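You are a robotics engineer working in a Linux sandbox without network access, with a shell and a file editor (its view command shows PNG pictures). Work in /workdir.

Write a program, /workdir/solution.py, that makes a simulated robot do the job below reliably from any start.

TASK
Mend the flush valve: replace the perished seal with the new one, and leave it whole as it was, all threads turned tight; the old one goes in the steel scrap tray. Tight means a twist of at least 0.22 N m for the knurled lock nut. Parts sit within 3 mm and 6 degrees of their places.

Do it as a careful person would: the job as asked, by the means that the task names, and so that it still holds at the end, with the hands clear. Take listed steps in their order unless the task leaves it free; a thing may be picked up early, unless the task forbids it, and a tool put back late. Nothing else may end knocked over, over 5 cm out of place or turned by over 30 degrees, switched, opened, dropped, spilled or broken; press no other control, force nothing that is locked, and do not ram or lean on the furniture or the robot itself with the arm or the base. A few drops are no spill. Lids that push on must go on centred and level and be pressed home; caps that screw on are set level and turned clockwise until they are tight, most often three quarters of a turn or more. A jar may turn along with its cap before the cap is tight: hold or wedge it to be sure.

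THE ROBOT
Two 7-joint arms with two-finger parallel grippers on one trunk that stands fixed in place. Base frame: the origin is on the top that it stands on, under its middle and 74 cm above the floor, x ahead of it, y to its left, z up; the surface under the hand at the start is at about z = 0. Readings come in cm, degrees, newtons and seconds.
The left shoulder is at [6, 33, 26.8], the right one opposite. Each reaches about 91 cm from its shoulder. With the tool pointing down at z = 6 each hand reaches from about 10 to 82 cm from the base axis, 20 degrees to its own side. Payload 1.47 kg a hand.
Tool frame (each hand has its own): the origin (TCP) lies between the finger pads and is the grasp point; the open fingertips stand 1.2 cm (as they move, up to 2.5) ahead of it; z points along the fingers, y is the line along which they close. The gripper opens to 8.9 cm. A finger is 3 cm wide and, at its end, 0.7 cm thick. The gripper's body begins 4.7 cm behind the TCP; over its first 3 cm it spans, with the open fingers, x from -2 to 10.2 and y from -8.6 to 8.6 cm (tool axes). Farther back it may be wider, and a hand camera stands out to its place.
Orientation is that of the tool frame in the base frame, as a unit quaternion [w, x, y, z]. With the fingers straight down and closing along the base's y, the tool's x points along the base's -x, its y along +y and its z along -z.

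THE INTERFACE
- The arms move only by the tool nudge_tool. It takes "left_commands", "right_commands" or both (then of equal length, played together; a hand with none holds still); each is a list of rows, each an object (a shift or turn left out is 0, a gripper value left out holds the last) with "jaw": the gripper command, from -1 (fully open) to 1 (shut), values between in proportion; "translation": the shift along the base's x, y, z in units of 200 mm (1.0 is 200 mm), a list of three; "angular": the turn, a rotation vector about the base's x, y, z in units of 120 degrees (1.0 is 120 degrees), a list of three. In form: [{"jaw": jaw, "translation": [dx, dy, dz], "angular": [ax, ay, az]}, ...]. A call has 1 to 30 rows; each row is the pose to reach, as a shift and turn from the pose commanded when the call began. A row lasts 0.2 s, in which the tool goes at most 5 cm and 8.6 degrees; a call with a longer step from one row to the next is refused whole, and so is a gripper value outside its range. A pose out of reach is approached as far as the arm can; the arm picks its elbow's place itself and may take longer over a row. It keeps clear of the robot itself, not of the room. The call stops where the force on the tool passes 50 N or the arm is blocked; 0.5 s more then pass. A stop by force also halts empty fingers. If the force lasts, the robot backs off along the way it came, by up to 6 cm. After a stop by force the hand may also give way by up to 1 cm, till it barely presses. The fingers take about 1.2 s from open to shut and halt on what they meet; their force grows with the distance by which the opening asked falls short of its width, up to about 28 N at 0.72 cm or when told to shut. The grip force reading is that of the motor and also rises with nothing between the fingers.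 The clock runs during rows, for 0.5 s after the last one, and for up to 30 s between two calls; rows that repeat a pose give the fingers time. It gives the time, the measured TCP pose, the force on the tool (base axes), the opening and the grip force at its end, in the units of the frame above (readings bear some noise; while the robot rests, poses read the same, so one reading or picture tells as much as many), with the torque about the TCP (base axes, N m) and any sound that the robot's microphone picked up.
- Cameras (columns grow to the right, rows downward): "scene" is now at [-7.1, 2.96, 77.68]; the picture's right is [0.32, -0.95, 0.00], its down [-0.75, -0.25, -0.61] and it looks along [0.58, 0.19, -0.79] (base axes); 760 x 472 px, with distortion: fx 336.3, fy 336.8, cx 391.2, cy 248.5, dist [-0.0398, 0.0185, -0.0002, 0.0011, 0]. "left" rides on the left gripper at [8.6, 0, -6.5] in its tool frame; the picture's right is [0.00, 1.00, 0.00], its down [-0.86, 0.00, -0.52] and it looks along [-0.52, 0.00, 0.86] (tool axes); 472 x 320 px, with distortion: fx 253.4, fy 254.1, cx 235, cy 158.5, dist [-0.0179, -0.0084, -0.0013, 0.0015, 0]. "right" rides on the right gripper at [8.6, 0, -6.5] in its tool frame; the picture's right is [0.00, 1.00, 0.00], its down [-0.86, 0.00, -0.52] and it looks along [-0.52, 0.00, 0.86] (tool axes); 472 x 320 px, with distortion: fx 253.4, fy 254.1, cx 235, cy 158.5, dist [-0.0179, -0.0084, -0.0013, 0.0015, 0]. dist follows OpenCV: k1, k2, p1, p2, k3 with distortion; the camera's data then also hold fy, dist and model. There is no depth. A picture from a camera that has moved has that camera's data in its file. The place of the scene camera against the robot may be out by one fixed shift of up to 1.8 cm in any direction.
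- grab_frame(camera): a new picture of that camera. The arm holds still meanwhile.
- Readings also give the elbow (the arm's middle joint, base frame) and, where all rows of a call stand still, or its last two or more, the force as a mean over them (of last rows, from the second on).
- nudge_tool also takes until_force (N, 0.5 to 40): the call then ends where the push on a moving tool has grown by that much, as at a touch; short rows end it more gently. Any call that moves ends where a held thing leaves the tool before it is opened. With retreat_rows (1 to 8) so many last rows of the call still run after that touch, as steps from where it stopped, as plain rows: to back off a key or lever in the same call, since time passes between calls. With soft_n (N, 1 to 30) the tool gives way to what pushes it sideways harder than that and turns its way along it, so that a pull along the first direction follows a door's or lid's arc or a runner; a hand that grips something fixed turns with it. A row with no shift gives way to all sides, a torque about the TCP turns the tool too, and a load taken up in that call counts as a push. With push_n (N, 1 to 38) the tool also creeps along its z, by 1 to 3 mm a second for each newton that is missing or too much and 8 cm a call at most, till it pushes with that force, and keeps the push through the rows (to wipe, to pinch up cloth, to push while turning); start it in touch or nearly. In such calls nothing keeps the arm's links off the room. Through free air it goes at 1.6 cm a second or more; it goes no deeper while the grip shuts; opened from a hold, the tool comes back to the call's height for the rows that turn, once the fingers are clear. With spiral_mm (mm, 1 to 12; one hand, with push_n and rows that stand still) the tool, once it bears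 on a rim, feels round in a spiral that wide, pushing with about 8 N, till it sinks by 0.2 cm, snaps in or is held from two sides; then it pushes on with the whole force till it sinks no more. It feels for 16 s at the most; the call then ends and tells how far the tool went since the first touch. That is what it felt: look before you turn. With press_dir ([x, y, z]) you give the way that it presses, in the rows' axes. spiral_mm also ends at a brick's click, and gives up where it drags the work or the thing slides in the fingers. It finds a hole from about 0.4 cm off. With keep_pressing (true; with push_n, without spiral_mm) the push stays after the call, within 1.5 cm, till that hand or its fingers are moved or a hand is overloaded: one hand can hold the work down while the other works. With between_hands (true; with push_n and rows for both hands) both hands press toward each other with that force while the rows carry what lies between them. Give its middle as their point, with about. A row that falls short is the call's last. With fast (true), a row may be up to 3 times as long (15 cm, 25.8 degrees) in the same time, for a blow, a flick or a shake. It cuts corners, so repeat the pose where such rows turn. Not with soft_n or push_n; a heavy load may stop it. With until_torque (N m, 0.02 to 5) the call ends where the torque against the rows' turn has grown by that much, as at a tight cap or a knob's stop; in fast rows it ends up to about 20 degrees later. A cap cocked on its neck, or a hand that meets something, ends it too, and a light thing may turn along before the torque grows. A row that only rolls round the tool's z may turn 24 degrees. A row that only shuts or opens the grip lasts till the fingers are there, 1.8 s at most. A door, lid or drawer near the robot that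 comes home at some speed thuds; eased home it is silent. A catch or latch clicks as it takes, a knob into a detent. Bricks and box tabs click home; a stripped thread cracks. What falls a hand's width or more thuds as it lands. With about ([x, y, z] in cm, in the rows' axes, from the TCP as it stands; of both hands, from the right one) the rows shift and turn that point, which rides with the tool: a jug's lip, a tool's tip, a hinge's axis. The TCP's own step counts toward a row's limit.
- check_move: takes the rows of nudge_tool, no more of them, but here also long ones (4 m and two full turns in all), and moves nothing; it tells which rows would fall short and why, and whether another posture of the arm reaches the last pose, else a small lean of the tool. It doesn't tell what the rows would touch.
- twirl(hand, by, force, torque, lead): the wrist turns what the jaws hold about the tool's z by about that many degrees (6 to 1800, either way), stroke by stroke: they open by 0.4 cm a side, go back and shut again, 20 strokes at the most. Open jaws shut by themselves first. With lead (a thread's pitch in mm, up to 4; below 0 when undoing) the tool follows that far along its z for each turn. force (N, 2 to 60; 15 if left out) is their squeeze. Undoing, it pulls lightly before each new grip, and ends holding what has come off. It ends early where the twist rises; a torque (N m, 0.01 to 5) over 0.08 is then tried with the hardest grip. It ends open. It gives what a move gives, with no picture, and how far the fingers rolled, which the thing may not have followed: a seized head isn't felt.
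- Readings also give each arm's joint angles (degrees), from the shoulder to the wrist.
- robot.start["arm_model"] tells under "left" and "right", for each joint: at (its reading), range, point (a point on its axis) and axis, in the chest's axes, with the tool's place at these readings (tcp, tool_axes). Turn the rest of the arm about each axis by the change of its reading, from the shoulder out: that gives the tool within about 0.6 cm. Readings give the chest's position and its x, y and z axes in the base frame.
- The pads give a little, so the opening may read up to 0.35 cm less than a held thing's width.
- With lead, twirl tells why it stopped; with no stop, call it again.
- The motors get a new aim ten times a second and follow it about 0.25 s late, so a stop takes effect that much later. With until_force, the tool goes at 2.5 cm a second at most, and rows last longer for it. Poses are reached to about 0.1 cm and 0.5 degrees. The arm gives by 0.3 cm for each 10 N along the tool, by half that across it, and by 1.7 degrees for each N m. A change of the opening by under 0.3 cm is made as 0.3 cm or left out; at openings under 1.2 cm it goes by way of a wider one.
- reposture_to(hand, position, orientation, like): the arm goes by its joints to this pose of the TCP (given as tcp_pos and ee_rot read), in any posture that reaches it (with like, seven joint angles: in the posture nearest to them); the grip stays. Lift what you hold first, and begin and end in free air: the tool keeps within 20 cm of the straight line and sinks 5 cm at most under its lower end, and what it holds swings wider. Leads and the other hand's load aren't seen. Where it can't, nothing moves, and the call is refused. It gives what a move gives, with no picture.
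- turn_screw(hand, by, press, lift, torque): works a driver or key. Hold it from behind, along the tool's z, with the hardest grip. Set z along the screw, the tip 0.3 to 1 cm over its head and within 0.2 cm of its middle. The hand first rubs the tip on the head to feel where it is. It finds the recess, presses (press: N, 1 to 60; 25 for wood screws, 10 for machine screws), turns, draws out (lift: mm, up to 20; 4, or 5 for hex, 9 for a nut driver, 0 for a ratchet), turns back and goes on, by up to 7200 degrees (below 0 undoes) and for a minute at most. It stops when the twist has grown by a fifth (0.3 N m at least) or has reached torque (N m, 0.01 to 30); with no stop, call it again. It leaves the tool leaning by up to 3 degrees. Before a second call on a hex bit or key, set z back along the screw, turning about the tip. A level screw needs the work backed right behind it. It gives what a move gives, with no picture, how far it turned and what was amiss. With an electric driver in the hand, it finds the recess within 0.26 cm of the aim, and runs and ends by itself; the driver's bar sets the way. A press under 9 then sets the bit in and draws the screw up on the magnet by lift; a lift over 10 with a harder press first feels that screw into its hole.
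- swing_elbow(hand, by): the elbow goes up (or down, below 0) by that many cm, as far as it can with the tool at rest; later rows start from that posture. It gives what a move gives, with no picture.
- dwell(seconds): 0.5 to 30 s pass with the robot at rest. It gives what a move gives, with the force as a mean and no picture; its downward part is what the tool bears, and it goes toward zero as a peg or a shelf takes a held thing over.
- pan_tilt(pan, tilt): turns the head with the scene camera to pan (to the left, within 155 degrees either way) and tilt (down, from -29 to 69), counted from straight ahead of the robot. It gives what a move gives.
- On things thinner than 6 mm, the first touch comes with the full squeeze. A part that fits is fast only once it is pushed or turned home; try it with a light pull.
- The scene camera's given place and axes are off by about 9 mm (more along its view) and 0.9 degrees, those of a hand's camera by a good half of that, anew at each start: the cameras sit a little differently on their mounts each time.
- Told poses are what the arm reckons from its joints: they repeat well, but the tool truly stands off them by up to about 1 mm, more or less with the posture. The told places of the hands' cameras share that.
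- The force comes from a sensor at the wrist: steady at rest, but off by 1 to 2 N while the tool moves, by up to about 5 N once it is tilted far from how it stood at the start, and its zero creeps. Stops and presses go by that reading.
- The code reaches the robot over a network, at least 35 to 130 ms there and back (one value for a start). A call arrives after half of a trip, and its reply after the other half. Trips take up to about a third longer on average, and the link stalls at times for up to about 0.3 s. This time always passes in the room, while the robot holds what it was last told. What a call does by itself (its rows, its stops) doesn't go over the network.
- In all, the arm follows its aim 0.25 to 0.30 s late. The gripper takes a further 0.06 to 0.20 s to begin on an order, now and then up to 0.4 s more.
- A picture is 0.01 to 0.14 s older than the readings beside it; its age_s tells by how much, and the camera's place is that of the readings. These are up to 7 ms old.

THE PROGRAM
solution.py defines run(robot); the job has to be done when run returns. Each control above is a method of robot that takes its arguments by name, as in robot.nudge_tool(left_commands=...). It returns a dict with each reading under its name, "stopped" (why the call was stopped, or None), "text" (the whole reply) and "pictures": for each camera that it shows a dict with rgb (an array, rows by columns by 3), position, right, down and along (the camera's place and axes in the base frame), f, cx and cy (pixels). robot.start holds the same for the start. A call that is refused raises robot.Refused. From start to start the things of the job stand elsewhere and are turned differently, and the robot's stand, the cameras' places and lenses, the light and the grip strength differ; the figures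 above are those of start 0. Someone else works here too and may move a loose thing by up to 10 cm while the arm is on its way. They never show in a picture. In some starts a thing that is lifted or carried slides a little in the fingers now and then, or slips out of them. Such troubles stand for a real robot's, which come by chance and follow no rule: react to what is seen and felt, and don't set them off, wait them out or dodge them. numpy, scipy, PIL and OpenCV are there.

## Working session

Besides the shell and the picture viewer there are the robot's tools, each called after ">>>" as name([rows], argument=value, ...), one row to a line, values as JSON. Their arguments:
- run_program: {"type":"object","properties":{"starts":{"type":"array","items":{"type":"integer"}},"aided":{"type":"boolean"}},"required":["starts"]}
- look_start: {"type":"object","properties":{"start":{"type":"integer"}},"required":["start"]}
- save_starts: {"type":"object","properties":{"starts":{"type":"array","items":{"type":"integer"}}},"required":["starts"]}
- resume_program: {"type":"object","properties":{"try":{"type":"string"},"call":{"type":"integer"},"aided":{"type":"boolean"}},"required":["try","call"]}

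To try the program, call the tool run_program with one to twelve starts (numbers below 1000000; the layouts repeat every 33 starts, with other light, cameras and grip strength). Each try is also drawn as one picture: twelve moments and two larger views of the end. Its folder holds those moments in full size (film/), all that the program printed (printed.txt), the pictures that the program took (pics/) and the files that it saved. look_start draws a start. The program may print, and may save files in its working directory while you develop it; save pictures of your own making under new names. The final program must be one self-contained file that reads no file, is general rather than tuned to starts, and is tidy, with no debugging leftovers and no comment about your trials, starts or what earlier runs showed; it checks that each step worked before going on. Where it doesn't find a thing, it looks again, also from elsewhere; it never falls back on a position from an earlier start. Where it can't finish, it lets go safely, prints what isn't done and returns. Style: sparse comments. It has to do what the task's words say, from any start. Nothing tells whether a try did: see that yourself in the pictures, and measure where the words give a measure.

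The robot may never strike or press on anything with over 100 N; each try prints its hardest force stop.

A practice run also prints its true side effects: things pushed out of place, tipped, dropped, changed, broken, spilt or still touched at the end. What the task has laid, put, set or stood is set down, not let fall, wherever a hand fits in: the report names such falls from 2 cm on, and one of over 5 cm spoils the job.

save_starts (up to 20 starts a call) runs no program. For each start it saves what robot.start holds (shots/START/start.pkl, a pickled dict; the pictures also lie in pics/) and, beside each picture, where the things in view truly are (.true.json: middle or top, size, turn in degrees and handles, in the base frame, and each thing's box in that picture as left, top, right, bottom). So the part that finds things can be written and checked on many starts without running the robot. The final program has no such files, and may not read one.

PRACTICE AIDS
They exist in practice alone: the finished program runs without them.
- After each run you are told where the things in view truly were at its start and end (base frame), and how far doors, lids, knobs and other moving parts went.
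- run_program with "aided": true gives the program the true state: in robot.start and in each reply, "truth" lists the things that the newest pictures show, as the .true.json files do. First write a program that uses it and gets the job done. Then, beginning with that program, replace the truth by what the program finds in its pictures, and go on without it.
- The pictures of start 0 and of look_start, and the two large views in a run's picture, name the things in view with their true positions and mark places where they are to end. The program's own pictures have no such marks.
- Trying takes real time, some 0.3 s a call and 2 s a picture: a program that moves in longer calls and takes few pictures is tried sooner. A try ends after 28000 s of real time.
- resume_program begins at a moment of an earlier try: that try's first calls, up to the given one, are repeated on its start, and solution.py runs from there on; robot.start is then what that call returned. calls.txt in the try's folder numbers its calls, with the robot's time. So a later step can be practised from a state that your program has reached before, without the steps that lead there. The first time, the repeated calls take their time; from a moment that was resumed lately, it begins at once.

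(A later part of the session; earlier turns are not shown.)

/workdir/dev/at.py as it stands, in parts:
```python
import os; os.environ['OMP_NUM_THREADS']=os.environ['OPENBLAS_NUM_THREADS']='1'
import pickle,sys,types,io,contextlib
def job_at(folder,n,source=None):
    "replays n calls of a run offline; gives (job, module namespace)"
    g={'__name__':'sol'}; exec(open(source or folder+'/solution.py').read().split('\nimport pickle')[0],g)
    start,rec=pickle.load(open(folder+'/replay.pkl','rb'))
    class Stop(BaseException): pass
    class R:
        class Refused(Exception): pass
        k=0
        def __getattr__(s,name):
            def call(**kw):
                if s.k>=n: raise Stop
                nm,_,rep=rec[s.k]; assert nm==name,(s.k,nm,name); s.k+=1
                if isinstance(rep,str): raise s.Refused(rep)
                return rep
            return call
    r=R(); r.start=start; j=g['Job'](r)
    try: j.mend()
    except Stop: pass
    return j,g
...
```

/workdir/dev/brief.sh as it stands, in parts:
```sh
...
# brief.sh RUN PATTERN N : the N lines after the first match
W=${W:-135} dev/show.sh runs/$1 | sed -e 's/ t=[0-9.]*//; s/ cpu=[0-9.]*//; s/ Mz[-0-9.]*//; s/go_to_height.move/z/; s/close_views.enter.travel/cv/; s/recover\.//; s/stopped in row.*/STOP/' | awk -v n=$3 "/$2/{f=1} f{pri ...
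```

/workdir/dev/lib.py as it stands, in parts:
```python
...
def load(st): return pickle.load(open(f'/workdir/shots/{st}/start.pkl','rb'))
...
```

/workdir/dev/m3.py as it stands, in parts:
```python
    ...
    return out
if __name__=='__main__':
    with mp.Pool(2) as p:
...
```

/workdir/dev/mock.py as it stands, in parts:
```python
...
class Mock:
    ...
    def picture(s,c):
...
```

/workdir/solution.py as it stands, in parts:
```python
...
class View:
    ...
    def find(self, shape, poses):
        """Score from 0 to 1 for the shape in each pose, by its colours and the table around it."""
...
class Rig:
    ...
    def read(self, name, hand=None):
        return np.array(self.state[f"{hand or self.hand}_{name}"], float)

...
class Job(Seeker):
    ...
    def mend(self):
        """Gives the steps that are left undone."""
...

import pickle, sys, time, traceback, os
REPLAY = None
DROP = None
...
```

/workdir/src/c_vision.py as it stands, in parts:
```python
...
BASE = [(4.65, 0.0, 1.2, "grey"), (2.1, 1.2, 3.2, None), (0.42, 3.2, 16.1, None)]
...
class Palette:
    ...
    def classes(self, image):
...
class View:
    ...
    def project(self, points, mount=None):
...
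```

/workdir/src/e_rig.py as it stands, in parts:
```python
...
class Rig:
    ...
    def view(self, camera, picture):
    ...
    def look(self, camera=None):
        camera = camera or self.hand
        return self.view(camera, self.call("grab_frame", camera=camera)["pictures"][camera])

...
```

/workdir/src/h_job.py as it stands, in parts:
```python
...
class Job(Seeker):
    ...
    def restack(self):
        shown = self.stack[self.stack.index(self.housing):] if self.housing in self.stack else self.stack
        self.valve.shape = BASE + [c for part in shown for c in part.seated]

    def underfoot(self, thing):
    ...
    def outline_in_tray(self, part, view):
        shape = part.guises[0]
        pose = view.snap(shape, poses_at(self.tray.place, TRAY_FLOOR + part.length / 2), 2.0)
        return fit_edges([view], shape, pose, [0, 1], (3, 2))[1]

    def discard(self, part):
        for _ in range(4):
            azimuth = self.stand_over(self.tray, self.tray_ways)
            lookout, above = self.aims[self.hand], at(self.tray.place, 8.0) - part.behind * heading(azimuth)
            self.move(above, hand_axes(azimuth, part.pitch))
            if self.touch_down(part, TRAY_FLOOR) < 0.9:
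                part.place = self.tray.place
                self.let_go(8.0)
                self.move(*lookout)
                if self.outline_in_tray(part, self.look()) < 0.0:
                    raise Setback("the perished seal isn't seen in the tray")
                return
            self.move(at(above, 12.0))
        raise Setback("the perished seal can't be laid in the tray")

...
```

>>> run_program(starts=[53,56,57,58,60,61,62,63,64,65,66,67], aided=true)

```text
start 53: the program ran to its end; ended at 516 s after 338 calls; force stops 0; side effects: none; picture: runs/038_start53/film.png
truly, at the start (base frame, cm): flush valve base middle [23.9, -28.8, 8.1], turned -81.0 degrees; valve housing middle [23.9, -28.8, 7.8], turned -81.0 degrees; knurled lock nut middle [23.9, -28.8, 15.2], turned -81.0 degrees; perished seal middle [23.9, -28.8, 3.5], turned -81.0 degrees; scrap top [21.0, 8.5, 0.4], turned -84.0 degrees; small t-shirt middle [42.8, -56.1, 3.2], its own corners (two of the hem, then the upper outer ends) [[34.9, -56.5, 0.1], [42.1, -55.7, 0.1], [47.7, -65.9, 0.1], [37.3, -48.4, 0.1]], the middle of its top edge [51.2, -58.3, 0.5], 21% lying open; valve leaflet middle [47.2, -21.4, 13.3], turned -86.0 degrees; steel scrap tray middle [21.0, 8.5, 1.4], turned -84.0 degrees; purple towel middle [40.8, 22.3, 1.8], its own corners [[38.6, 29.0, 0.3], [31.6, 14.3, 0.3], [52.6, 12.5, 0.3], [40.6, 27.7, 4.8]], 32% lying open
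truly, at the end (base frame, cm): flush valve base middle [23.0, -29.1, 8.1], turned -73.0 degrees; new seal middle [22.9, -29.1, 3.5], turned 97.0 degrees; overflow tube middle [22.9, -29.1, 8.2], turned -74.0 degrees; valve float middle [22.9, -29.1, 6.0], turned -74.0 degrees; valve housing middle [22.9, -29.0, 7.8], turned -72.0 degrees; knurled lock nut middle [23.0, -29.1, 15.2], turned -84.0 degrees; perished seal middle [20.9, 8.3, 0.7], turned -8.0 degrees; scrap top [21.0, 8.5, 0.4], turned -84.0 degrees; valve leaflet middle [47.2, -21.4, 13.3], turned -86.0 degrees; seal board middle [13.1, -48.3, 1.4], turned -73.0 degrees; small t-shirt middle [42.8, -56.1, 3.2], its own corners (two of the hem, then the upper outer ends) [[34.9, -56.5, 0.1], [42.1, -55.7, 0.1], [47.7, -65.9, 0.1], [37.3, -48.4, 0.1]], the middle of its top edge [51.2, -58.3, 0.5], 21% lying open; purple towel middle [40.8, 22.3, 1.8], its own corners [[38.6, 29.0, 0.3], [31.6, 14.3, 0.3], [52.6, 12.5, 0.3], [40.6, 27.7, 4.8]], 32% lying open; radiator bleed key middle [72.6, 24.5, 0.0], turned to -0.0 degrees (shut 0.0, open 90.0)
truly, parts that move: radiator bleed key turns from 0 (shut) to 90 (open) degrees: -0 at the start, -0 to -0 on the way, -0 at the end
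The seal is replaced and the lock nut is tight.
calls 338 sim 515.7 real 1245

start 56: the program ran to its end; ended at 455 s after 268 calls; force stops 0; side effects: none; picture: runs/038_start56/film.png
truly, at the start (base frame, cm): flush valve base middle [38.5, 19.5, 8.1], turned -141.0 degrees; new seal middle [22.6, 21.6, 2.3], turned -162.0 degrees; overflow tube middle [38.5, 19.5, 8.2], turned -141.0 degrees; valve housing middle [38.5, 19.5, 7.8], turned -141.0 degrees; knurled lock nut middle [38.5, 19.5, 15.2], turned -141.0 degrees; perished seal middle [38.5, 19.5, 3.5], turned -141.0 degrees; scrap top [78.4, 10.3, 0.4], turned 171.0 degrees; valve leaflet middle [57.4, -16.7, 13.3], turned -175.0 degrees; seal board middle [22.6, 21.6, 1.4], turned -162.0 degrees; steel scrap tray middle [78.4, 10.3, 1.4], turned 171.0 degrees
truly, at the end (base frame, cm): flush valve base middle [38.7, 19.6, 8.1], turned -132.0 degrees; new seal middle [38.8, 19.7, 3.5], turned -50.0 degrees; overflow tube middle [38.8, 19.6, 8.2], turned -132.0 degrees; valve housing middle [38.8, 19.7, 7.8], turned -132.0 degrees; knurled lock nut middle [38.7, 19.6, 15.2], turned -84.0 degrees; perished seal middle [78.8, 10.6, 0.7], turned -91.0 degrees; scrap top [78.4, 10.3, 0.4], turned 171.0 degrees; valve leaflet middle [57.4, -16.7, 13.3], turned -175.0 degrees; seal board middle [22.6, 21.6, 1.4], turned -162.0 degrees
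The seal is replaced and the lock nut is tight.
calls 268 sim 454.7 real 1069

start 57: the program ran to its end; ended at 438 s after 263 calls; force stops 0; side effects: none; picture: runs/038_start57/film.png
truly, at the start (base frame, cm): flush valve base middle [45.3, 19.8, 8.1], turned -144.0 degrees; new seal middle [28.1, 29.2, 2.3], turned 144.0 degrees; overflow tube middle [45.3, 19.8, 8.2], turned -144.0 degrees; valve float middle [45.3, 19.8, 6.0], turned -144.0 degrees; valve housing middle [45.3, 19.8, 7.8], turned -144.0 degrees; knurled lock nut middle [45.3, 19.8, 15.2], turned -144.0 degrees; perished seal middle [45.3, 19.8, 3.5], turned -144.0 degrees; scrap top [81.8, 7.6, 0.4], turned 155.0 degrees; valve leaflet middle [59.7, -13.6, 13.3], turned 180.0 degrees; seal board middle [28.1, 29.2, 1.4], turned 144.0 degrees
truly, at the end (base frame, cm): flush valve base middle [45.4, 19.7, 8.1], turned -141.0 degrees; new seal middle [45.4, 19.7, 3.5], turned 86.0 degrees; valve float middle [45.5, 19.7, 6.0], turned -141.0 degrees; valve housing middle [45.5, 19.7, 7.8], turned -139.0 degrees; knurled lock nut middle [45.4, 19.7, 15.2], turned -129.0 degrees; perished seal middle [81.5, 7.9, 0.7], turned -77.0 degrees; scrap top [81.8, 7.6, 0.4], turned 155.0 degrees; valve leaflet middle [59.7, -13.6, 13.3], turned 180.0 degrees; seal board middle [28.1, 29.2, 1.4], turned 144.0 degrees
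The seal is replaced and the lock nut is tight.
calls 263 sim 438.3 real 1090

start 58: the program ran to its end; ended at 541 s after 347 calls; force stops 0; side effects: none; picture: runs/038_start58/film.png
truly, at the start (base frame, cm): flush valve base middle [23.8, -30.8, 8.1], turned -50.0 degrees; new seal middle [2.1, -47.3, 2.3], turned -90.0 degrees; valve housing middle [23.8, -30.8, 7.8], turned -50.0 degrees; knurled lock nut middle [23.8, -30.8, 15.2], turned -50.0 degrees; perished seal middle [23.8, -30.8, 3.5], turned -50.0 degrees; scrap top [7.0, 13.9, 0.4], turned -97.0 degrees; valve leaflet middle [45.7, -20.2, 13.3], turned -83.0 degrees; small t-shirt middle [42.8, -56.1, 3.2], its own corners (two of the hem, then the upper outer ends) [[34.9, -56.5, 0.1], [42.1, -55.7, 0.1], [47.7, -65.9, 0.1], [37.3, -48.4, 0.1]], the middle of its top edge [51.2, -58.3, 0.5], 21% lying open; purple towel middle [40.8, 22.3, 1.8], its own corners [[38.6, 29.0, 0.3], [31.6, 14.3, 0.3], [52.6, 12.5, 0.3], [40.6, 27.7, 4.8]], 32% lying open
truly, at the end (base frame, cm): flush valve base middle [22.9, -30.7, 8.1], turned -55.0 degrees; new seal middle [22.9, -30.7, 3.5], turned 52.0 degrees; overflow tube middle [22.9, -30.7, 8.2], turned -55.0 degrees; valve float middle [22.8, -30.7, 6.0], turned -55.0 degrees; valve housing middle [22.8, -30.6, 7.8], turned -55.0 degrees; knurled lock nut middle [22.9, -30.7, 15.2], turned -14.0 degrees; perished seal middle [6.9, 13.9, 0.7], turned -149.0 degrees; scrap top [7.0, 14.0, 0.4], turned -97.0 degrees; valve leaflet middle [45.7, -20.2, 13.3], turned -83.0 degrees; seal board middle [2.1, -47.3, 1.4], turned -90.0 degrees; purple towel middle [40.8, 22.3, 1.8], its own corners [[38.6, 29.0, 0.3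], [31.6, 14.3, 0.3], [52.6, 12.5, 0.3], [40.6, 27.7, 4.8]], 32% lying open; small t-shirt middle [42.8, -56.1, 3.2], its own corners (two of the hem, then the upper outer ends) [[34.9, -56.5, 0.1], [42.1, -55.7, 0.1], [47.7, -65.9, 0.1], [37.3, -48.4, 0.1]], the middle of its top edge [51.2, -58.3, 0.5], 21% lying open
The seal is replaced and the lock nut is tight.
calls 347 sim 540.8 real 1330

start 60: the simulator could not run this start; take another

start 61: the program ran to its end; ended at 478 s after 273 calls; force stops 0; side effects: none; picture: runs/038_start61/film.png
truly, at the start (base frame, cm): flush valve base middle [52.1, 12.6, 8.1], turned -104.0 degrees; new seal middle [26.8, 29.6, 2.3], turned -162.0 degrees; overflow tube middle [52.1, 12.6, 8.2], turned -104.0 degrees; valve float middle [52.1, 12.6, 6.0], turned -104.0 degrees; valve housing middle [52.1, 12.6, 7.8], turned -104.0 degrees; knurled lock nut middle [52.1, 12.6, 15.2], turned -104.0 degrees; perished seal middle [52.1, 12.6, 3.5], turned -104.0 degrees; scrap top [80.9, 13.5, 0.4], turned -147.0 degrees; valve leaflet middle [48.9, -15.0, 13.3], turned 173.0 degrees; seal board middle [26.8, 29.6, 1.4], turned -162.0 degrees; small t-shirt middle [13.9, -12.8, 3.2], its own corners (two of the hem, then the upper outer ends) [[13.5, -4.9, 0.1], [14.3, -12.1, 0.1], [4.1, -17.7, 0.1], [21.6, -7.3, 0.1]], the middle of its top edge [11.7, -21.2, 0.5], 21% lying open
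truly, at the end (base frame, cm): flush valve base middle [51.7, 12.5, 8.1], turned -99.0 degrees; new seal middle [51.6, 12.4, 3.5], turned 171.0 degrees; overflow tube middle [51.7, 12.4, 8.2], turned -99.0 degrees; valve float middle [51.7, 12.4, 6.0], turned -99.0 degrees; valve housing middle [51.6, 12.4, 7.8], turned -99.0 degrees; knurled lock nut middle [51.7, 12.5, 15.2], turned 11.0 degrees; perished seal middle [80.9, 13.6, 0.7], turned 18.0 degrees; scrap top [80.9, 13.5, 0.4], turned -147.0 degrees; valve leaflet middle [48.9, -15.0, 13.3], turned 173.0 degrees; steel scrap tray middle [80.9, 13.5, 1.4], turned -147.0 degrees; small t-shirt middle [13.9, -12.8, 3.2], its own corners (two of the hem, then the upper outer ends) [[13.5, -4.9, 0.1], [14.3, -12.1, 0.1], [4.1, -17.7, 0.1], [21.6, -7.3, 0.1]], the middle of its top edge [11.7, -21.2, 0.5], 21% lying open; seal board middle [26.8, 29.6, 1.4], turned -162.0 degrees
Trying again: the overflow tube slipped out of the fingers
The seal is replaced and the lock nut is tight.
calls 273 sim 477.6 real 1187

start 62: the program ran to its end; ended at 435 s after 261 calls; force stops 0; side effects: none; picture: runs/038_start62/film.png
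truly, at the start (base frame, cm): flush valve base middle [42.0, 24.1, 8.1], turned -168.0 degrees; new seal middle [26.2, 15.6, 2.3], turned 168.0 degrees; overflow tube middle [42.0, 24.1, 8.2], turned -168.0 degrees; valve float middle [42.0, 24.1, 6.0], turned -168.0 degrees; valve housing middle [42.0, 24.1, 7.8], turned -168.0 degrees; knurled lock nut middle [42.0, 24.1, 15.2], turned -168.0 degrees; perished seal middle [42.0, 24.1, 3.5], turned -168.0 degrees; scrap top [86.2, 11.2, 0.4], turned 174.0 degrees; valve leaflet middle [55.6, -17.4, 13.3], turned 160.0 degrees; seal board middle [26.2, 15.6, 1.4], turned 168.0 degrees
truly, at the end (base frame, cm): flush valve base middle [41.9, 24.3, 8.1], turned -161.0 degrees; new seal middle [41.9, 24.2, 3.5], turned 70.0 degrees; valve float middle [41.9, 24.3, 6.0], turned -160.0 degrees; valve housing middle [41.9, 24.3, 7.8], turned -161.0 degrees; knurled lock nut middle [41.9, 24.3, 15.2], turned -95.0 degrees; perished seal middle [86.4, 11.0, 0.7], turned -150.0 degrees; scrap top [86.2, 11.2, 0.4], turned 174.0 degrees; valve leaflet middle [55.6, -17.4, 13.3], turned 160.0 degrees; seal board middle [26.2, 15.6, 1.4], turned 168.0 degrees
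The seal is replaced and the lock nut is tight.
calls 261 sim 434.6 real 1038

start 63: the program ran to its end; ended at 464 s after 287 calls; force stops 0; side effects: none; picture: runs/038_start63/film.png
truly, at the start (base frame, cm): flush valve base middle [57.1, 11.1, 8.1], turned 137.0 degrees; new seal middle [26.9, 23.1, 2.3], turned 170.0 degrees; overflow tube middle [57.1, 11.1, 8.2], turned 137.0 degrees; valve float middle [57.1, 11.1, 6.0], turned 137.0 degrees; valve housing middle [57.1, 11.1, 7.8], turned 137.0 degrees; knurled lock nut middle [57.1, 11.1, 15.2], turned 137.0 degrees; perished seal middle [57.1, 11.1, 3.5], turned 137.0 degrees; scrap top [86.0, 15.1, 0.4], turned -170.0 degrees; valve leaflet middle [58.5, -15.0, 13.3], turned -176.0 degrees; seal board middle [26.9, 23.1, 1.4], turned 170.0 degrees; small t-shirt middle [13.9, -12.8, 3.2], its own corners (two of the hem, then the upper outer ends) [[13.5, -4.9, 0.1], [14.3, -12.1, 0.1], [4.1, -17.7, 0.1], [21.6, -7.3, 0.1]], the middle of its top edge [11.7, -21.2, 0.5], 21% lying open
truly, at the end (base frame, cm): flush valve base middle [57.1, 11.0, 8.1], turned 145.0 degrees; new seal middle [57.0, 11.0, 3.5], turned 9.0 degrees; overflow tube middle [57.0, 11.0, 8.2], turned 145.0 degrees; valve float middle [57.0, 11.0, 6.0], turned 145.0 degrees; valve housing middle [57.0, 10.9, 7.8], turned 145.0 degrees; knurled lock nut middle [57.1, 11.0, 15.2], turned 51.0 degrees; perished seal middle [86.4, 15.3, 0.7], turned -139.0 degrees; scrap top [86.1, 15.1, 0.4], turned -170.0 degrees; valve leaflet middle [58.5, -15.0, 13.3], turned -176.0 degrees; steel scrap tray middle [86.1, 15.1, 1.4], turned -170.0 degrees; seal board middle [26.8, 23.1, 1.4], turned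 170.0 degrees
The seal is replaced and the lock nut is tight.
calls 287 sim 463.9 real 1157

start 64: the program ran to its end; ended at 507 s after 289 calls; force stops 0; side effects: none; picture: runs/038_start64/film.png
truly, at the start (base frame, cm): flush valve base middle [53.5, 26.9, 8.1], turned 142.0 degrees; new seal middle [26.3, 24.2, 2.3], turned -142.0 degrees; overflow tube middle [53.5, 26.9, 8.2], turned 142.0 degrees; valve float middle [53.5, 26.9, 6.0], turned 142.0 degrees; valve housing middle [53.5, 26.9, 7.8], turned 142.0 degrees; knurled lock nut middle [53.5, 26.9, 15.2], turned 142.0 degrees; perished seal middle [53.5, 26.9, 3.5], turned 142.0 degrees; scrap top [81.5, 27.4, 0.4], turned 154.0 degrees; valve leaflet middle [55.5, -16.2, 13.3], turned 175.0 degrees; seal board middle [26.3, 24.2, 1.4], turned -142.0 degrees; small t-shirt middle [13.9, -12.8, 3.2], its own corners (two of the hem, then the upper outer ends) [[13.5, -4.9, 0.1], [14.3, -12.1, 0.1], [4.1, -17.7, 0.1], [21.6, -7.3, 0.1]], the middle of its top edge [11.7, -21.2, 0.5], 21% lying open
truly, at the end (base frame, cm): flush valve base middle [53.0, 26.7, 8.1], turned 148.0 degrees; new seal middle [53.1, 26.8, 3.5], turned -123.0 degrees; valve housing middle [53.1, 26.8, 7.8], turned 147.0 degrees; knurled lock nut middle [53.0, 26.7, 15.2], turned -129.0 degrees; perished seal middle [81.4, 27.2, 0.7], turned -98.0 degrees; scrap top [81.6, 27.4, 0.4], turned 154.0 degrees; valve leaflet middle [55.5, -16.2, 13.3], turned 175.0 degrees; candle middle [40.0, -59.0, 29.8], turned 180.0 degrees; potted plant middle [25.0, -58.0, 38.5], turned 180.0 degrees; seal board middle [26.3, 24.2, 1.4], turned -142.0 degrees; steel scrap tray middle [81.6, 27.4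, 1.4], turned 154.0 degrees
Trying again: the overflow tube isn't seen in its place
The seal is replaced and the lock nut is tight.
calls 289 sim 506.5 real 1213

start 65: the program ran to its end; ended at 443 s after 254 calls; force stops 0; side effects: none; picture: runs/038_start65/film.png
truly, at the start (base frame, cm): flush valve base middle [40.7, 11.9, 8.1], turned -119.0 degrees; new seal middle [19.0, 21.7, 2.3], turned 173.0 degrees; overflow tube middle [40.7, 11.9, 8.2], turned -119.0 degrees; valve float middle [40.7, 11.9, 6.0], turned -119.0 degrees; valve housing middle [40.7, 11.9, 7.8], turned -119.0 degrees; knurled lock nut middle [40.7, 11.9, 15.2], turned -119.0 degrees; perished seal middle [40.7, 11.9, 3.5], turned -119.0 degrees; scrap top [78.0, 26.1, 0.4], turned 178.0 degrees; valve leaflet middle [49.7, -15.2, 13.3], turned 164.0 degrees; seal board middle [19.0, 21.7, 1.4], turned 173.0 degrees; small t-shirt middle [13.9, -12.8, 3.2], its own corners (two of the hem, then the upper outer ends) [[13.5, -4.9, 0.1], [14.3, -12.1, 0.1], [4.1, -17.7, 0.1], [21.6, -7.3, 0.1]], the middle of its top edge [11.7, -21.2, 0.5], 21% lying open
truly, at the end (base frame, cm): flush valve base middle [40.9, 12.1, 8.1], turned -113.0 degrees; new seal middle [40.9, 12.1, 3.5], turned 43.0 degrees; overflow tube middle [40.9, 12.1, 8.2], turned -109.0 degrees; valve housing middle [40.9, 12.1, 7.8], turned -113.0 degrees; knurled lock nut middle [40.9, 12.1, 15.2], turned 164.0 degrees; perished seal middle [78.2, 25.8, 0.7], turned 176.0 degrees; scrap top [78.0, 26.1, 0.4], turned 178.0 degrees; valve leaflet middle [49.7, -15.2, 13.3], turned 164.0 degrees; potted plant middle [25.0, -58.0, 38.5], turned 180.0 degrees; seal board middle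 [19.0, 21.7, 1.4], turned 173.0 degrees
The seal is replaced and the lock nut is tight.
calls 254 sim 443.2 real 1059

start 66: the program ran to its end; ended at 440 s after 255 calls; force stops 0; side effects: none; picture: runs/038_start66/film.png
truly, at the start (base frame, cm): flush valve base middle [48.2, 24.7, 8.1], turned 177.0 degrees; new seal middle [25.0, 28.5, 2.3], turned 179.0 degrees; overflow tube middle [48.2, 24.7, 8.2], turned 177.0 degrees; valve float middle [48.2, 24.7, 6.0], turned 177.0 degrees; valve housing middle [48.2, 24.7, 7.8], turned 177.0 degrees; knurled lock nut middle [48.2, 24.7, 15.2], turned 177.0 degrees; perished seal middle [48.2, 24.7, 3.5], turned 177.0 degrees; scrap top [78.9, 28.2, 0.4], turned 154.0 degrees; valve leaflet middle [53.8, -13.7, 13.3], turned 172.0 degrees; seal board middle [25.0, 28.5, 1.4], turned 179.0 degrees
truly, at the end (base frame, cm): flush valve base middle [48.0, 24.6, 8.1], turned -176.0 degrees; new seal middle [48.0, 24.7, 3.5], turned 156.0 degrees; overflow tube middle [48.1, 24.6, 8.2], turned -176.0 degrees; valve float middle [48.1, 24.6, 6.0], turned -176.0 degrees; valve housing middle [48.1, 24.7, 7.8], turned -176.0 degrees; knurled lock nut middle [48.0, 24.6, 15.2], turned -137.0 degrees; perished seal middle [78.9, 28.1, 0.7], turned 1.0 degrees; scrap top [78.9, 28.2, 0.4], turned 154.0 degrees; valve leaflet middle [53.8, -13.7, 13.3], turned 172.0 degrees; seal board middle [25.0, 28.5, 1.4], turned 179.0 degrees; steel scrap tray middle [78.9, 28.2, 1.4], turned 154.0 degrees
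The seal is replaced and the lock nut is tight.
calls 255 sim 440.0 real 1085

start 67: the program ran to its end; ended at 564 s after 351 calls; force stops 0; side effects: none; picture: runs/038_start67/film.png
truly, at the start (base frame, cm): flush valve base middle [15.8, 16.5, 8.1], turned -160.0 degrees; new seal middle [13.7, -0.2, 2.3], turned -57.0 degrees; valve housing middle [15.8, 16.5, 7.8], turned -160.0 degrees; knurled lock nut middle [15.8, 16.5, 15.2], turned -160.0 degrees; perished seal middle [15.8, 16.5, 3.5], turned -160.0 degrees; valve leaflet middle [47.2, 22.9, 13.3], turned -75.0 degrees; small t-shirt middle [42.8, -16.1, 3.2], its own corners (two of the hem, then the upper outer ends) [[34.9, -16.5, 0.1], [42.1, -15.7, 0.1], [47.7, -25.9, 0.1], [37.3, -8.4, 0.1]], the middle of its top edge [51.2, -18.3, 0.5], 21% lying open; purple towel middle [40.8, 62.2, 1.8], its own corners [[38.6, 69.0, 0.3], [31.6, 54.3, 0.3], [52.6, 52.5, 0.3], [40.6, 67.7, 4.8]], 32% lying open; seal board middle [13.7, -0.2, 1.4], turned -57.0 degrees; steel scrap tray middle [12.4, 56.1, 1.4], turned -59.0 degrees
truly, at the end (base frame, cm): flush valve base middle [15.7, 17.1, 8.1], turned -161.0 degrees; new seal middle [15.6, 17.1, 3.5], turned -137.0 degrees; overflow tube middle [15.7, 17.1, 8.2], turned -162.0 degrees; valve housing middle [15.7, 17.0, 7.8], turned -161.0 degrees; knurled lock nut middle [15.7, 17.1, 15.2], turned -76.0 degrees; perished seal middle [12.4, 56.2, 0.7], turned -54.0 degrees; scrap top [12.4, 56.1, 0.4], turned -59.0 degrees; seal board middle [13.7, -0.2, 1.4], turned -57.0 degrees; valve leaflet middle [47.2, 22.9, 13.3], turned -75.0 degrees; small t-shirt middle [42.8, -16.1, 3.2], its own corners (two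 of the hem, then the upper outer ends) [[34.9, -16.5, 0.1], [42.1, -15.7, 0.1], [47.7, -25.9, 0.1], [37.3, -8.4, 0.1]], the middle of its top edge [51.2, -18.3, 0.5], 21% lying open
The seal is replaced and the lock nut is tight.
calls 351 sim 564.2 real 1419
```

```bash
cd /workdir && grep -H "outline_in_tray" runs/038*/log.txt | sed 's/runs.038_//; s/.log.txt: *\* outline_in_tray//' | tr '\n' ' '; echo; grep -H "\* tighten" runs/038*/log.txt | sed 's/runs.038_//; s/.log.txt: *\* tighten//' | tr '\n' ' '; echo; grep -n "locate.*False" runs/038*/log.txt; n=$(grep -n "locate.*False" runs/038_start64/log.txt | head -1 | cut -d: -f1); sed -n "$((n-22)),$((n+30))p" runs/038_start64/log.txt | sed -e 's/ t=[0-9.]*//; s/ Mz[-0-9.]*//; s/go_to_height.move/z/' | cut -c1-150
```

```text
start53 0.97 start56 0.98 start57 0.87 start58 0.95 start61 0.97 start62 0.88 start63 0.9 start64 0.94 start65 0.91 start66 0.95 start67 0.97 
start53 0.34 start56 0.34 start57 0.4 start58 0.4 start61 0.41 start62 0.41 start63 0.36 start64 0.34 start65 0.39 start66 0.35 start67 0.38 
runs/038_start57/log.txt:310:    * locate ('valve', False, [45.4, 19.97])
runs/038_start57/log.txt:315:    * locate ('valve', False, [45.4, 19.97])
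runs/038_start57/log.txt:324:    * locate ('valve', False, [45.27, 20.02])
runs/038_start61/log.txt:313:    * locate ('valve', False, [51.87, 12.58])
runs/038_start63/log.txt:334:    * locate ('valve', False, [57.0, 11.12])
runs/038_start63/log.txt:338:    * locate ('valve', False, [57.0, 11.12])
runs/038_start64/log.txt:288:    * locate ('valve', False, [53.13, 26.71])
160 take.lift.z L p[32.98 5.97 26.35] az-90 F[0.1 -0.1 -0.6] w2.36
      TRUE tube[33.0, 6.0, 22.4]/113.0
161 refit.stand_over_part.stand_over.enter.travel L p[44.46 21.72 26.78] az-60 F[0.0 -0.2 -0.3] w2.36 q[17 -14 -0 125 -0 69 137]
      TRUE tube[44.5, 21.8, 22.8]/143.0
162 refit.stand_over_part.stand_over.locate.look left
    * locate ('valve', np.True_, [53.11, 26.7])
163 refit.thread_on.move L p[53.13 26.72 26.91] az-60 F[0.1 0.0 -0.2] w2.36
      TRUE tube[53.2, 26.8, 22.9]/143.0
164 refit.thread_on.move L p[53.15 26.70 26.36] az-60 F[0.1 0.1 -0.2] w2.36
      TRUE tube[53.2, 26.8, 22.4]/143.0
165 refit.thread_on.<genexpr>.lower.z L p[53.18 26.71 23.79] az-60 F[0.1 -0.2 -0.2] w2.36
      TRUE tube[53.2, 26.8, 19.8]/143.0
166 refit.thread_on.<genexpr>.lower.z L p[53.12 26.70 15.74] az-60 F[0.1 -0.1 -0.3] w2.36
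      TRUE tube[53.1, 26.8, 11.8]/143.0
167 refit.thread_on.<genexpr>.lower.z L p[53.17 26.70 12.19] az-60 F[-0.3 0.0 0.8] w2.36 >> stopped in row 12 (left hand): the force on the tool chang
      TRUE tube[53.2, 26.8, 8.2]/143.0
    * thread_on rests
168 refit.let_go L p[53.18 26.70 12.18] az-60 F[0.2 -0.1 0.3] w3.69
      TRUE tube[53.1, 26.8, 8.2]/143.0
169 refit.let_go.z L p[53.08 26.71 21.55] az-60 F[0.0 0.0 -0.1] w3.69
170 refit.move L p[53.11 26.72 21.56] az-60 F[0.2 -0.1 -0.1] w3.69
171 refit.locate.look left
    * locate ('valve', False, [53.13, 26.71])
172 recover.grip L p[53.09 26.73 21.55] az-60 F[0.2 0.0 -0.1] w4.37
173 recover.z L p[53.02 26.71 29.99] az-60 F[0.1 -0.2 -0.2] w4.37
174 recover.grip L p[53.03 26.70 30.00] az-60 F[0.2 -0.2 0.0] w8.87
175 recover.hunt.scout.travel L p[43.33 25.55 38.03] az-90 F[-0.1 -0.6 0.3] w8.87 q[17 -16 1 108 -11 91 109]
176 recover.hunt.scout.look left
    * sightings [(0.87, [53.0, 26.7, 8.2, 0.0, 0.0]), (0.83, [52.7, 26.9, 8.4, -2.5, -5.0]), (0.49, [50.6, 26.8, 12.4, -0.1, -31.9])]
177 cpu=0.7 recover.hunt.close_views.enter.travel L p[52.96 26.72 22.17] az-90 F[0.1 -0.1 0.0] w8.87 q[13 1 -5 116 -0 62 98]
178 recover.hunt.close_views.look left
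179 recover.hunt.close_views.enter.travel L p[52.98 26.74 22.16] az-180 F[0.0 0.0 0.1] w8.87 q[12 1 -4 117 -0 62 8]
180 recover.hunt.close_views.look left
    * fit_part (0.88, [53.14, 26.72, 8.2, 0.0, 0.0], -4.0)
181 cpu=17.8 take.stand_over_part.stand_over.enter.travel L p[53.12 26.68 21.62] az-180 F[0.2 -0.2 0.2] w8.87 q[12 2 -4 117 -0 61 8]
182 take.stand_over_part.stand_over.locate.look left
    * locate ('valve', np.True_, [53.12, 26.7])
183 take.move L p[53.13 26.69 20.12] az180 F[0.1 -0.1 0.1] w4.37
184 take.move L p[53.14 26.69 19.59] az180 F[0.2 -0.2 0.1] w4.37
185 take.close_in.lower.z L p[53.06 26.73 13.15] az180 F[0.1 -0.2 0.1] w4.37
186 take.close_in.lower.z L p[53.09 26.71 12.21] az180 F[0.0 -0.2 0.2] w4.37
187 take.close_in.shut_on.grip L p[53.08 26.71 12.21] az180 F[0.1 0.0 0.2] w2.36
188 take.lift.z L p[53.05 26.71 26.31] az180 F[0.1 0.0 -0.5] w2.36
      TRUE base[53.1, 26.8, 8.1]/143.0 tube[53.1, 26.8, 22.3]/143.0
189 refit.stand_over_part.stand_over.enter.travel L p[61.78 31.73 26.86] az-60 F[0.2 -0.1 -0.5] w2.36 q[2 16 -1 90 0 74 121]
      TRUE tube[61.8, 31.9, 22.8]/-97.0
190 refit.stand_over_part.stand_over.locate.look left
    * locate ('valve', np.True_, [53.04, 26.74])
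191 refit.thread_on.move L p[53.15 26.69 26.96] az-60 F[0.3 -0.2 -0.1] w2.36
      TRUE tube[53.1, 26.8, 22.9]/-97.0
192 refit.thread_on.move L p[53.12 26.69 26.40] az-60 F[0.2 0.0 -0.3] w2.36
      TRUE tube[53.1, 26.8, 22.4]/-97.0
193 refit.thread_on.<genexpr>.lower.z L p[53.16 26.68 23.79] az-60 F[0.1 -0.1 -0.2] w2.36
```

```bash
cd /workdir && cat > /tmp/loc.py <<'E'
import os; os.environ['OMP_NUM_THREADS']=os.environ['OPENBLAS_NUM_THREADS']='1'
import pickle,sys,io,contextlib,traceback,numpy as np
from multiprocessing import Pool
def one(folder):
    g={'__name__':'sol'}; exec(open(folder+'/solution.py').read().split('\nimport pickle')[0],g)
    start,rec=pickle.load(open(folder+'/replay.pkl','rb')); out=[]; views=[]
    class Stop(BaseException): pass
    class R:
        class Refused(Exception): pass
        k=0
        def __getattr__(s,name):
            def call(**kw):
                if s.k>=len(rec): raise Stop
                nm,_,rep=rec[s.k]
                if nm!=name: raise Stop
                s.k+=1
                if isinstance(rep,str): raise s.Refused(rep)
                return rep
            return call
    r=R(); r.start=start; j=g['Job'](r)
    inner=g['Job'].locate; m=g['matches']; last=[]
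    def matches(*a):
        f=m(*a); last[:]=[(a,f)]; return f
    g['matches']=matches
    def locate(self,thing,view=None,reach=13.0):
        res=inner(self,thing,view,reach)
        if thing is not self.tray:
            (v,shape,poses,_),f=last[0]
            b=max(f,key=lambda x:x[0]*x[1]) if f else (v.find(shape,poses).max(),0,None)
            caller=traceback.extract_stack()[-2].name
            state=thing.name if thing is not self.valve else 'valve:'+(self.stack[-1].name if self.stack else 'bare')
            out.append((folder.split('/')[1],r.k,caller,state,round(float(b[0]),2),round(float(b[1]),2),bool(res)))
        return res
    g['Job'].locate=locate
    if hasattr(g['Job'],'outline_in_tray'):
        ft=g['View'].find_tray
        def find_tray(v,*a):
            views[:]=[v]; return ft(v,*a)
        g['View'].find_tray=find_tray
        oi=g['Job'].outline_in_tray
        def o(self,part,view):
            res=oi(self,part,view); out.append((folder.split('/')[1],r.k,'tray','tray',round(res,2),round(oi(self,part,views[0]),2),True)); return res
        g['Job'].outline_in_tray=o
    try:
        with contextlib.redirect_stdout(io.StringIO()): j.mend()
    except Stop: out.append((folder,r.k,'DIVERGED','x',0,0,True))
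    return out
if __name__=='__main__':
    with Pool(2) as p: res=sum(p.map(one,sys.argv[2:],1),[])
    pickle.dump(res,open(sys.argv[1],'wb'))
    import collections
    by=collections.defaultdict(list)
    for x in res: by[x[2:4]].append(x)
    for k,v in sorted(by.items()):
        s=np.array([x[4]*x[5] for x in v]); print(k,len(v),np.percentile(s,[0,5,25,50]).round(2),[(x[0][4:],x[1],x[4],x[5]) for x in sorted(v,key=lambda x:x[4]*x[5])[:3]])
    print('tray',[(x[4],x[5]) for x in res if x[2]=='tray'])
E
time timeout 570 python3 /tmp/loc.py /tmp/loc38.pkl $(ls -d runs/038_start* | grep -v start60)
```

```text
('follow_valve', 'valve:lock nut') 183 [0.62 0.65 0.71 0.74] [('start58', 274, 0.91, 0.68), ('start58', 262, 0.91, 0.69), ('start58', 268, 0.91, 0.69)]
('measure_valve', 'valve:lock nut') 33 [0.64 0.65 0.72 0.77] [('start57', 25, 0.98, 0.65), ('start57', 23, 0.96, 0.67), ('start57', 21, 1.0, 0.65)]
('refit', 'valve:housing') 11 [0.8  0.8  0.82 0.87] [('start58', 245, 1.01, 0.79), ('start62', 193, 1.02, 0.79), ('start67', 246, 1.02, 0.8)]
('refit', 'valve:new seal') 11 [0.9  0.92 0.94 0.95] [('start67', 206, 1.0, 0.9), ('start57', 155, 1.01, 0.93), ('start63', 166, 1.01, 0.93)]
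('refit', 'valve:overflow tube') 12 [0.44 0.62 0.85 0.91] [('start64', 171, 0.46, 0.95), ('start64', 199, 0.81, 0.95), ('start67', 226, 0.87, 0.92)]
('search', 'valve:overflow tube') 5 [0.   0.   0.   0.82] [('start57', 186, 0.45, 0.0), ('start63', 198, 0.0, 0.96), ('start61', 195, 0.85, 0.97)]
('stand_over', 'housing') 11 [0.72 0.74 0.77 0.77] [('start58', 228, 0.96, 0.75), ('start65', 175, 0.99, 0.77), ('start61', 185, 0.98, 0.78)]
('stand_over', 'lock nut') 13 [0.96 0.97 0.99 0.99] [('start67', 249, 1.01, 0.95), ('start63', 214, 1.02, 0.96), ('start65', 195, 1.02, 0.96)]
('stand_over', 'new seal') 11 [0.99 0.99 1.   1.  ] [('start53', 180, 1.0, 0.99), ('start63', 145, 1.0, 0.99), ('start67', 187, 1.02, 0.98)]
('stand_over', 'overflow tube') 11 [0.92 0.93 0.94 0.95] [('start62', 157, 0.99, 0.93), ('start61', 166, 0.98, 0.95), ('start58', 208, 0.99, 0.95)]
('stand_over', 'valve:bare') 11 [0.69 0.7  0.74 0.78] [('start56', 153, 1.02, 0.68), ('start67', 195, 1.02, 0.69), ('start63', 153, 1.02, 0.71)]
('stand_over', 'valve:housing') 22 [0.72 0.81 0.82 0.85] [('start58', 255, 1.0, 0.72), ('start67', 138, 1.02, 0.79), ('start67', 257, 1.02, 0.8)]
('stand_over', 'valve:lock nut') 35 [0.65 0.68 0.81 0.88] [('start57', 19, 0.98, 0.66), ('start64', 16, 0.94, 0.7), ('start58', 24, 0.99, 0.69)]
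('stand_over', 'valve:new seal') 12 [0.91 0.92 0.93 0.94] [('start67', 217, 1.0, 0.91), ('start65', 164, 1.0, 0.92), ('start62', 165, 0.99, 0.93)]
('stand_over', 'valve:overflow tube') 27 [0.41 0.43 0.77 0.88] [('start61', 193, 0.45, 0.92), ('start57', 190, 0.45, 0.94), ('start57', 184, 0.46, 0.94)]
('stand_over', 'valve:perished seal') 11 [0.81 0.83 0.86 0.87] [('start67', 167, 1.02, 0.79), ('start62', 112, 1.02, 0.83), ('start63', 119, 1.02, 0.84)]
('tray', 'tray') 11 [0.11 0.11 0.19 0.27] [('start57', 134, 0.87, 0.13), ('start62', 129, 0.88, 0.13), ('start63', 142, 0.9, 0.14)]
tray [(0.97, 0.33), (0.98, 0.4), (0.87, 0.13), (0.95, 0.36), (0.97, 0.32), (0.88, 0.13), (0.9, 0.14), (0.94, 0.34), (0.91, 0.29), (0.95, 0.28), (0.97, 0.28)]
real	2m42.417s
user	4m52.789s
sys	0m3.447s
```

```bash
cd /workdir && cat > /tmp/pic.py <<'E'
import sys; sys.path.insert(0,'dev')
from at import *
import cv2
tiles=[]
for f,n in (('038_start64',171),('038_start57',184),('038_start61',193),('038_start63',196)):
    folder='runs/'+f
    start,rec=pickle.load(open(folder+'/replay.pkl','rb'))
    while rec[n-1][0]!='grab_frame': n-=1
    with contextlib.redirect_stdout(io.StringIO()): j,g=job_at(folder,n)
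    np=g['np']
    # state after n calls (next call refused by Stop)
    v=j.view(j.hand,rec[n-1][2]['pictures'][j.hand])
    rgb=v.picture['rgb']; m=np.zeros_like(rgb)
    for k,c in (('warm',(120,90,30)),('wood',(200,150,60)),('grey',(90,90,90)),('pale',(220,220,220)),('blue',(0,80,255)),('red',(255,0,0))): m[v.classes[k]]=c
    m[v.robot<1e4]//=2
    uv=v.project(g['at'](j.valve.place,6)[None])[0].astype(int)
    def crop(a):
        a=cv2.copyMakeBorder(a,100,100,100,100,cv2.BORDER_CONSTANT); return cv2.resize(a[uv[1]+20:uv[1]+180,uv[0]+20:uv[0]+180],(320,320),interpolation=cv2.INTER_NEAREST)
    tiles.append(np.vstack([crop(rgb),crop(m)]))
    p=v.palette if hasattr(v,'palette') else j.palettes[j.hand]
    print(f,n,j.load and j.load.name,p.grey.round(2),p.wood.round(2),p.tint.round(2),round(p.level))
cv2.imwrite('/tmp/tiles.png',np.hstack(tiles)[...,::-1])
E
python3 /tmp/pic.py
```

```text
038_start64 171 None [-2.66  0.01] [3.261e+01 2.000e-02] [ 9.03 -0.05  0.55] 167
038_start57 184 housing [-0.53  0.08] [3.925e+01 3.000e-02] [ 3.83 -0.04  0.59] 145
038_start61 193 housing [0.79 0.08] [32.62  0.04] [ 3.48 -0.06  0.64] 130
038_start63 196 housing [-0.93  0.08] [4.204e+01 3.000e-02] [-0.01 -0.01  0.57] 145
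```

View /tmp/tiles.png

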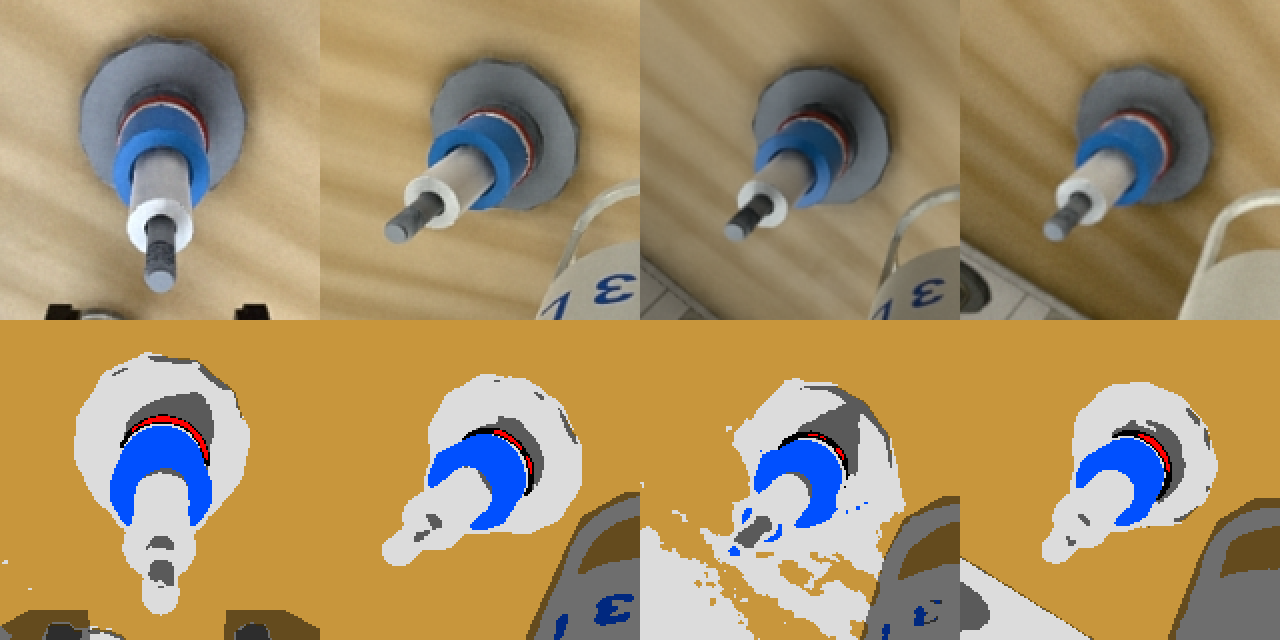

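```bash
cd /workdir && python3 - <<'E'
s=open('/tmp/loc.py').read()
s=s.replace("""            b=max(f,key""","""            if thing is self.valve and self.tube in self.stack:
                f=m(v,[(*c[:3],None) if c[1]==3.2 and c[2]==3.7 else c for c in shape],poses,3)
            b=max(f,key""")
open('/tmp/loc2.py','w').write(s)
E
(timeout 1500 python3 /tmp/loc2.py /tmp/loc38b.pkl $(ls -d runs/038_start* runs/030_start* | grep -v start60) > /tmp/loc2.out 2>&1); cat /tmp/loc2.out | cut -c1-220
```

```text
('follow_valve', 'valve:lock nut') 480 [0.62 0.66 0.71 0.74] [('start58', 274, 0.91, 0.68), ('start25', 258, 0.91, 0.69), ('start58', 262, 0.91, 0.69)]
('measure_valve', 'valve:lock nut') 69 [0.64 0.65 0.72 0.81] [('start57', 25, 0.98, 0.65), ('start57', 23, 0.96, 0.67), ('start114', 32, 1.0, 0.65)]
('refit', 'valve:housing') 23 [0.8  0.8  0.83 0.86] [('start19', 247, 1.01, 0.79), ('start58', 245, 1.01, 0.79), ('start62', 193, 1.02, 0.79)]
('refit', 'valve:new seal') 23 [0.9  0.92 0.94 0.95] [('start67', 206, 1.0, 0.9), ('start32', 148, 1.0, 0.92), ('start25', 198, 1.02, 0.92)]
('refit', 'valve:overflow tube') 24 [0.9  0.91 0.92 0.93] [('start19', 228, 0.99, 0.91), ('start20', 217, 1.0, 0.91), ('start65', 173, 1.0, 0.91)]
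('search', 'valve:overflow tube') 5 [0.   0.   0.   0.83] [('start57', 186, 0.45, 0.0), ('start63', 198, 0.0, 0.96), ('start61', 195, 0.86, 0.97)]
('stand_over', 'housing') 23 [0.72 0.74 0.77 0.78] [('start58', 228, 0.96, 0.75), ('start25', 221, 0.97, 0.76), ('start20', 219, 0.98, 0.76)]
('stand_over', 'lock nut') 25 [0.96 0.96 0.98 0.99] [('start114', 245, 1.02, 0.94), ('start67', 249, 1.01, 0.95), ('start25', 241, 1.02, 0.95)]
('stand_over', 'new seal') 24 [0.95 0.97 0.99 1.  ] [('start28', 136, 1.01, 0.94), ('start21', 192, 0.97, 1.0), ('start19', 190, 1.0, 0.98)]
('stand_over', 'overflow tube') 23 [0.91 0.91 0.94 0.95] [('start116', 204, 0.93, 0.98), ('start20', 200, 0.95, 0.96), ('start25', 201, 0.96, 0.95)]
('stand_over', 'valve:bare') 23 [0.69 0.7  0.74 0.76] [('start56', 153, 1.02, 0.68), ('start67', 195, 1.02, 0.69), ('start106', 205, 1.02, 0.7)]
('stand_over', 'valve:housing') 46 [0.72 0.79 0.82 0.85] [('start58', 255, 1.0, 0.72), ('start20', 246, 1.01, 0.77), ('start114', 253, 1.0, 0.79)]
('stand_over', 'valve:lock nut') 72 [0.65 0.69 0.85 0.88] [('start57', 19, 0.98, 0.66), ('start64', 16, 0.94, 0.7), ('start58', 24, 0.99, 0.69)]
('stand_over', 'valve:new seal') 24 [0.91 0.91 0.93 0.94] [('start106', 224, 1.0, 0.91), ('start67', 217, 1.0, 0.91), ('start19', 219, 0.99, 0.92)]
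('stand_over', 'valve:overflow tube') 51 [0.86 0.88 0.9  0.91] [('start20', 149, 1.0, 0.86), ('start106', 164, 0.99, 0.88), ('start19', 160, 1.01, 0.87)]
('stand_over', 'valve:perished seal') 23 [0.81 0.82 0.86 0.88] [('start67', 167, 1.02, 0.79), ('start25', 165, 1.02, 0.8), ('start62', 112, 1.02, 0.83)]
('tray', 'tray') 11 [0.11 0.11 0.19 0.27] [('start57', 134, 0.87, 0.13), ('start62', 129, 0.88, 0.13), ('start63', 142, 0.9, 0.14)]
tray [(0.97, 0.33), (0.98, 0.4), (0.87, 0.13), (0.95, 0.36), (0.97, 0.32), (0.88, 0.13), (0.9, 0.14), (0.94, 0.34), (0.91, 0.29), (0.95, 0.28), (0.97, 0.28)]
```

```bash
cd /workdir && python3 - <<'E'
p='src/h_job.py'; s=open(p).read()
s=s.replace('''        self.valve.shape = BASE + [c for part in shown for c in part.seated]
''','''        # Under the tube too little of a seal shows to tell its colour.
        self.valve.shape = BASE + [(*c[:3], None) if part.thin and self.tube in shown else c
                                   for part in shown for c in part.seated]
''')
s=s.replace("self.outline_in_tray(part, self.look()) < 0.0","self.outline_in_tray(part, self.look()) < 0.6")
open(p,'w').write(s)
E
python3 - <<'E'
import glob,json,numpy as np
fs=sorted(glob.glob('/workdir/runs/037_start53/pics/*.json'))
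for f in fs:
    n=int(f.split('/')[-1][:3])
    if 170<n<330:
        d=json.load(open(f)); print(f.split('/')[-1],np.round(d['position'],1),np.round(d['along'],2))
E
awk '$1>=178 && $1<=275{printf "%s:%s:%s ", $1,$2,substr($4,1,3)}' runs/037_start53/calls.txt
```

```text
176_right.json [ 29.5 -23.2  28.1] [-0.37 -0.36 -0.86]
192_right.json [ 21.1 -20.8  28. ] [ 0.13 -0.5  -0.86]
201_right.json [ 3.2  8.5 18.3] [ 0.88  0.   -0.48]
211_right.json [ 18.9 -60.4  13.4] [-0.38  0.66 -0.65]
220_right.json [ 21.1 -20.8  28. ] [ 0.14 -0.5  -0.86]
252_right.json [ 21.1 -20.9  28. ] [ 0.13 -0.5  -0.85]
291_right.json [ 23.2 -71.4  12.5] [ 0.13  0.5  -0.86]
301_right.json [ 23.2 -20.6  28. ] [ 0.   -0.52 -0.86]
314_right.json [ 23.3 -20.6  28.1] [ 0.   -0.51 -0.86]
317_right.json [ -9.  -13.7  20.9] [ 0.45 -0.26 -0.85]
325_right.json [ 22.3 -16.2  33.2] [-0.37 -0.37 -0.86]
178:265.4:rep 179:265.5:gra 180:266.7:nud 181:267.5:nud 182:269.5:nud 183:270.5:nud 184:272.4:nud 185:274.4:nud 186:277.3:rep 187:277.3:gra 188:279.2:nud 189:280.0:nud 190:282.6:nud 191:283.4:nud 192:284.8:nud 193:285.6:nud 194:286.9:nud 195:287.7:nud 196:289.1:nud 197:289.9:nud 198:291.2:nud 199:292.0:nud 200:293.4:nud 201:294.2:nud 202:295.6:nud 203:296.4:nud 204:297.8:nud 205:298.6:nud 206:300.0:nud 207:300.8:nud 208:302.2:nud 209:303.0:nud 210:304.3:nud 211:305.1:nud 212:306.4:nud 213:307.3:nud 214:308.6:nud 215:309.4:nud 216:311.0:rep 217:311.0:gra 218:312.9:nud 219:313.7:nud 220:316.3:nud 221:317.1:nud 222:318.4:nud 223:319.2:nud 224:320.6:nud 225:321.4:nud 226:322.7:nud 227:323.5:nud 228:324.9:nud 229:325.7:nud 230:327.1:nud 231:327.9:nud 232:329.2:nud 233:330.0:nud 234:331.3:nud 235:332.1:nud 236:333.5:nud 237:334.3:nud 238:335.7:nud 239:336.5:nud 240:337.8:nud 241:338.6:nud 242:339.9:nud 243:340.7:nud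 244:342.0:nud 245:342.8:nud 246:345.7:rep 247:347.3:rep 248:348.7:nud 249:351.4:nud 250:353.4:nud 251:354.2:nud 252:356.1:rep 253:356.1:gra 254:357.8:nud 255:358.6:nud 256:359.4:nud 257:361.4:nud 258:362.2:nud 259:364.1:nud 260:366.3:nud 261:368.4:rep 262:370.1:rep 263:370.2:gra 264:372.0:nud 265:373.4:nud 266:375.9:nud 267:377.2:nud 268:379.9:nud 269:381.5:nud 270:382.8:nud 271:385.7:nud 272:387.7:nud 273:389.1:nud 274:390.7:nud 275:390.7:gra 
```

```bash
cd /workdir && python3 - <<'E'
import cv2,numpy as np
d='runs/037_start53/pics/'
im=[cv2.imread(d+f'{n}_right.png') for n in (211,220,252,291,301,314)]
cv2.imwrite('/tmp/tiles.png',np.vstack([np.hstack(im[:3]),np.hstack(im[3:])]))
E
```

```text
(no output)
```

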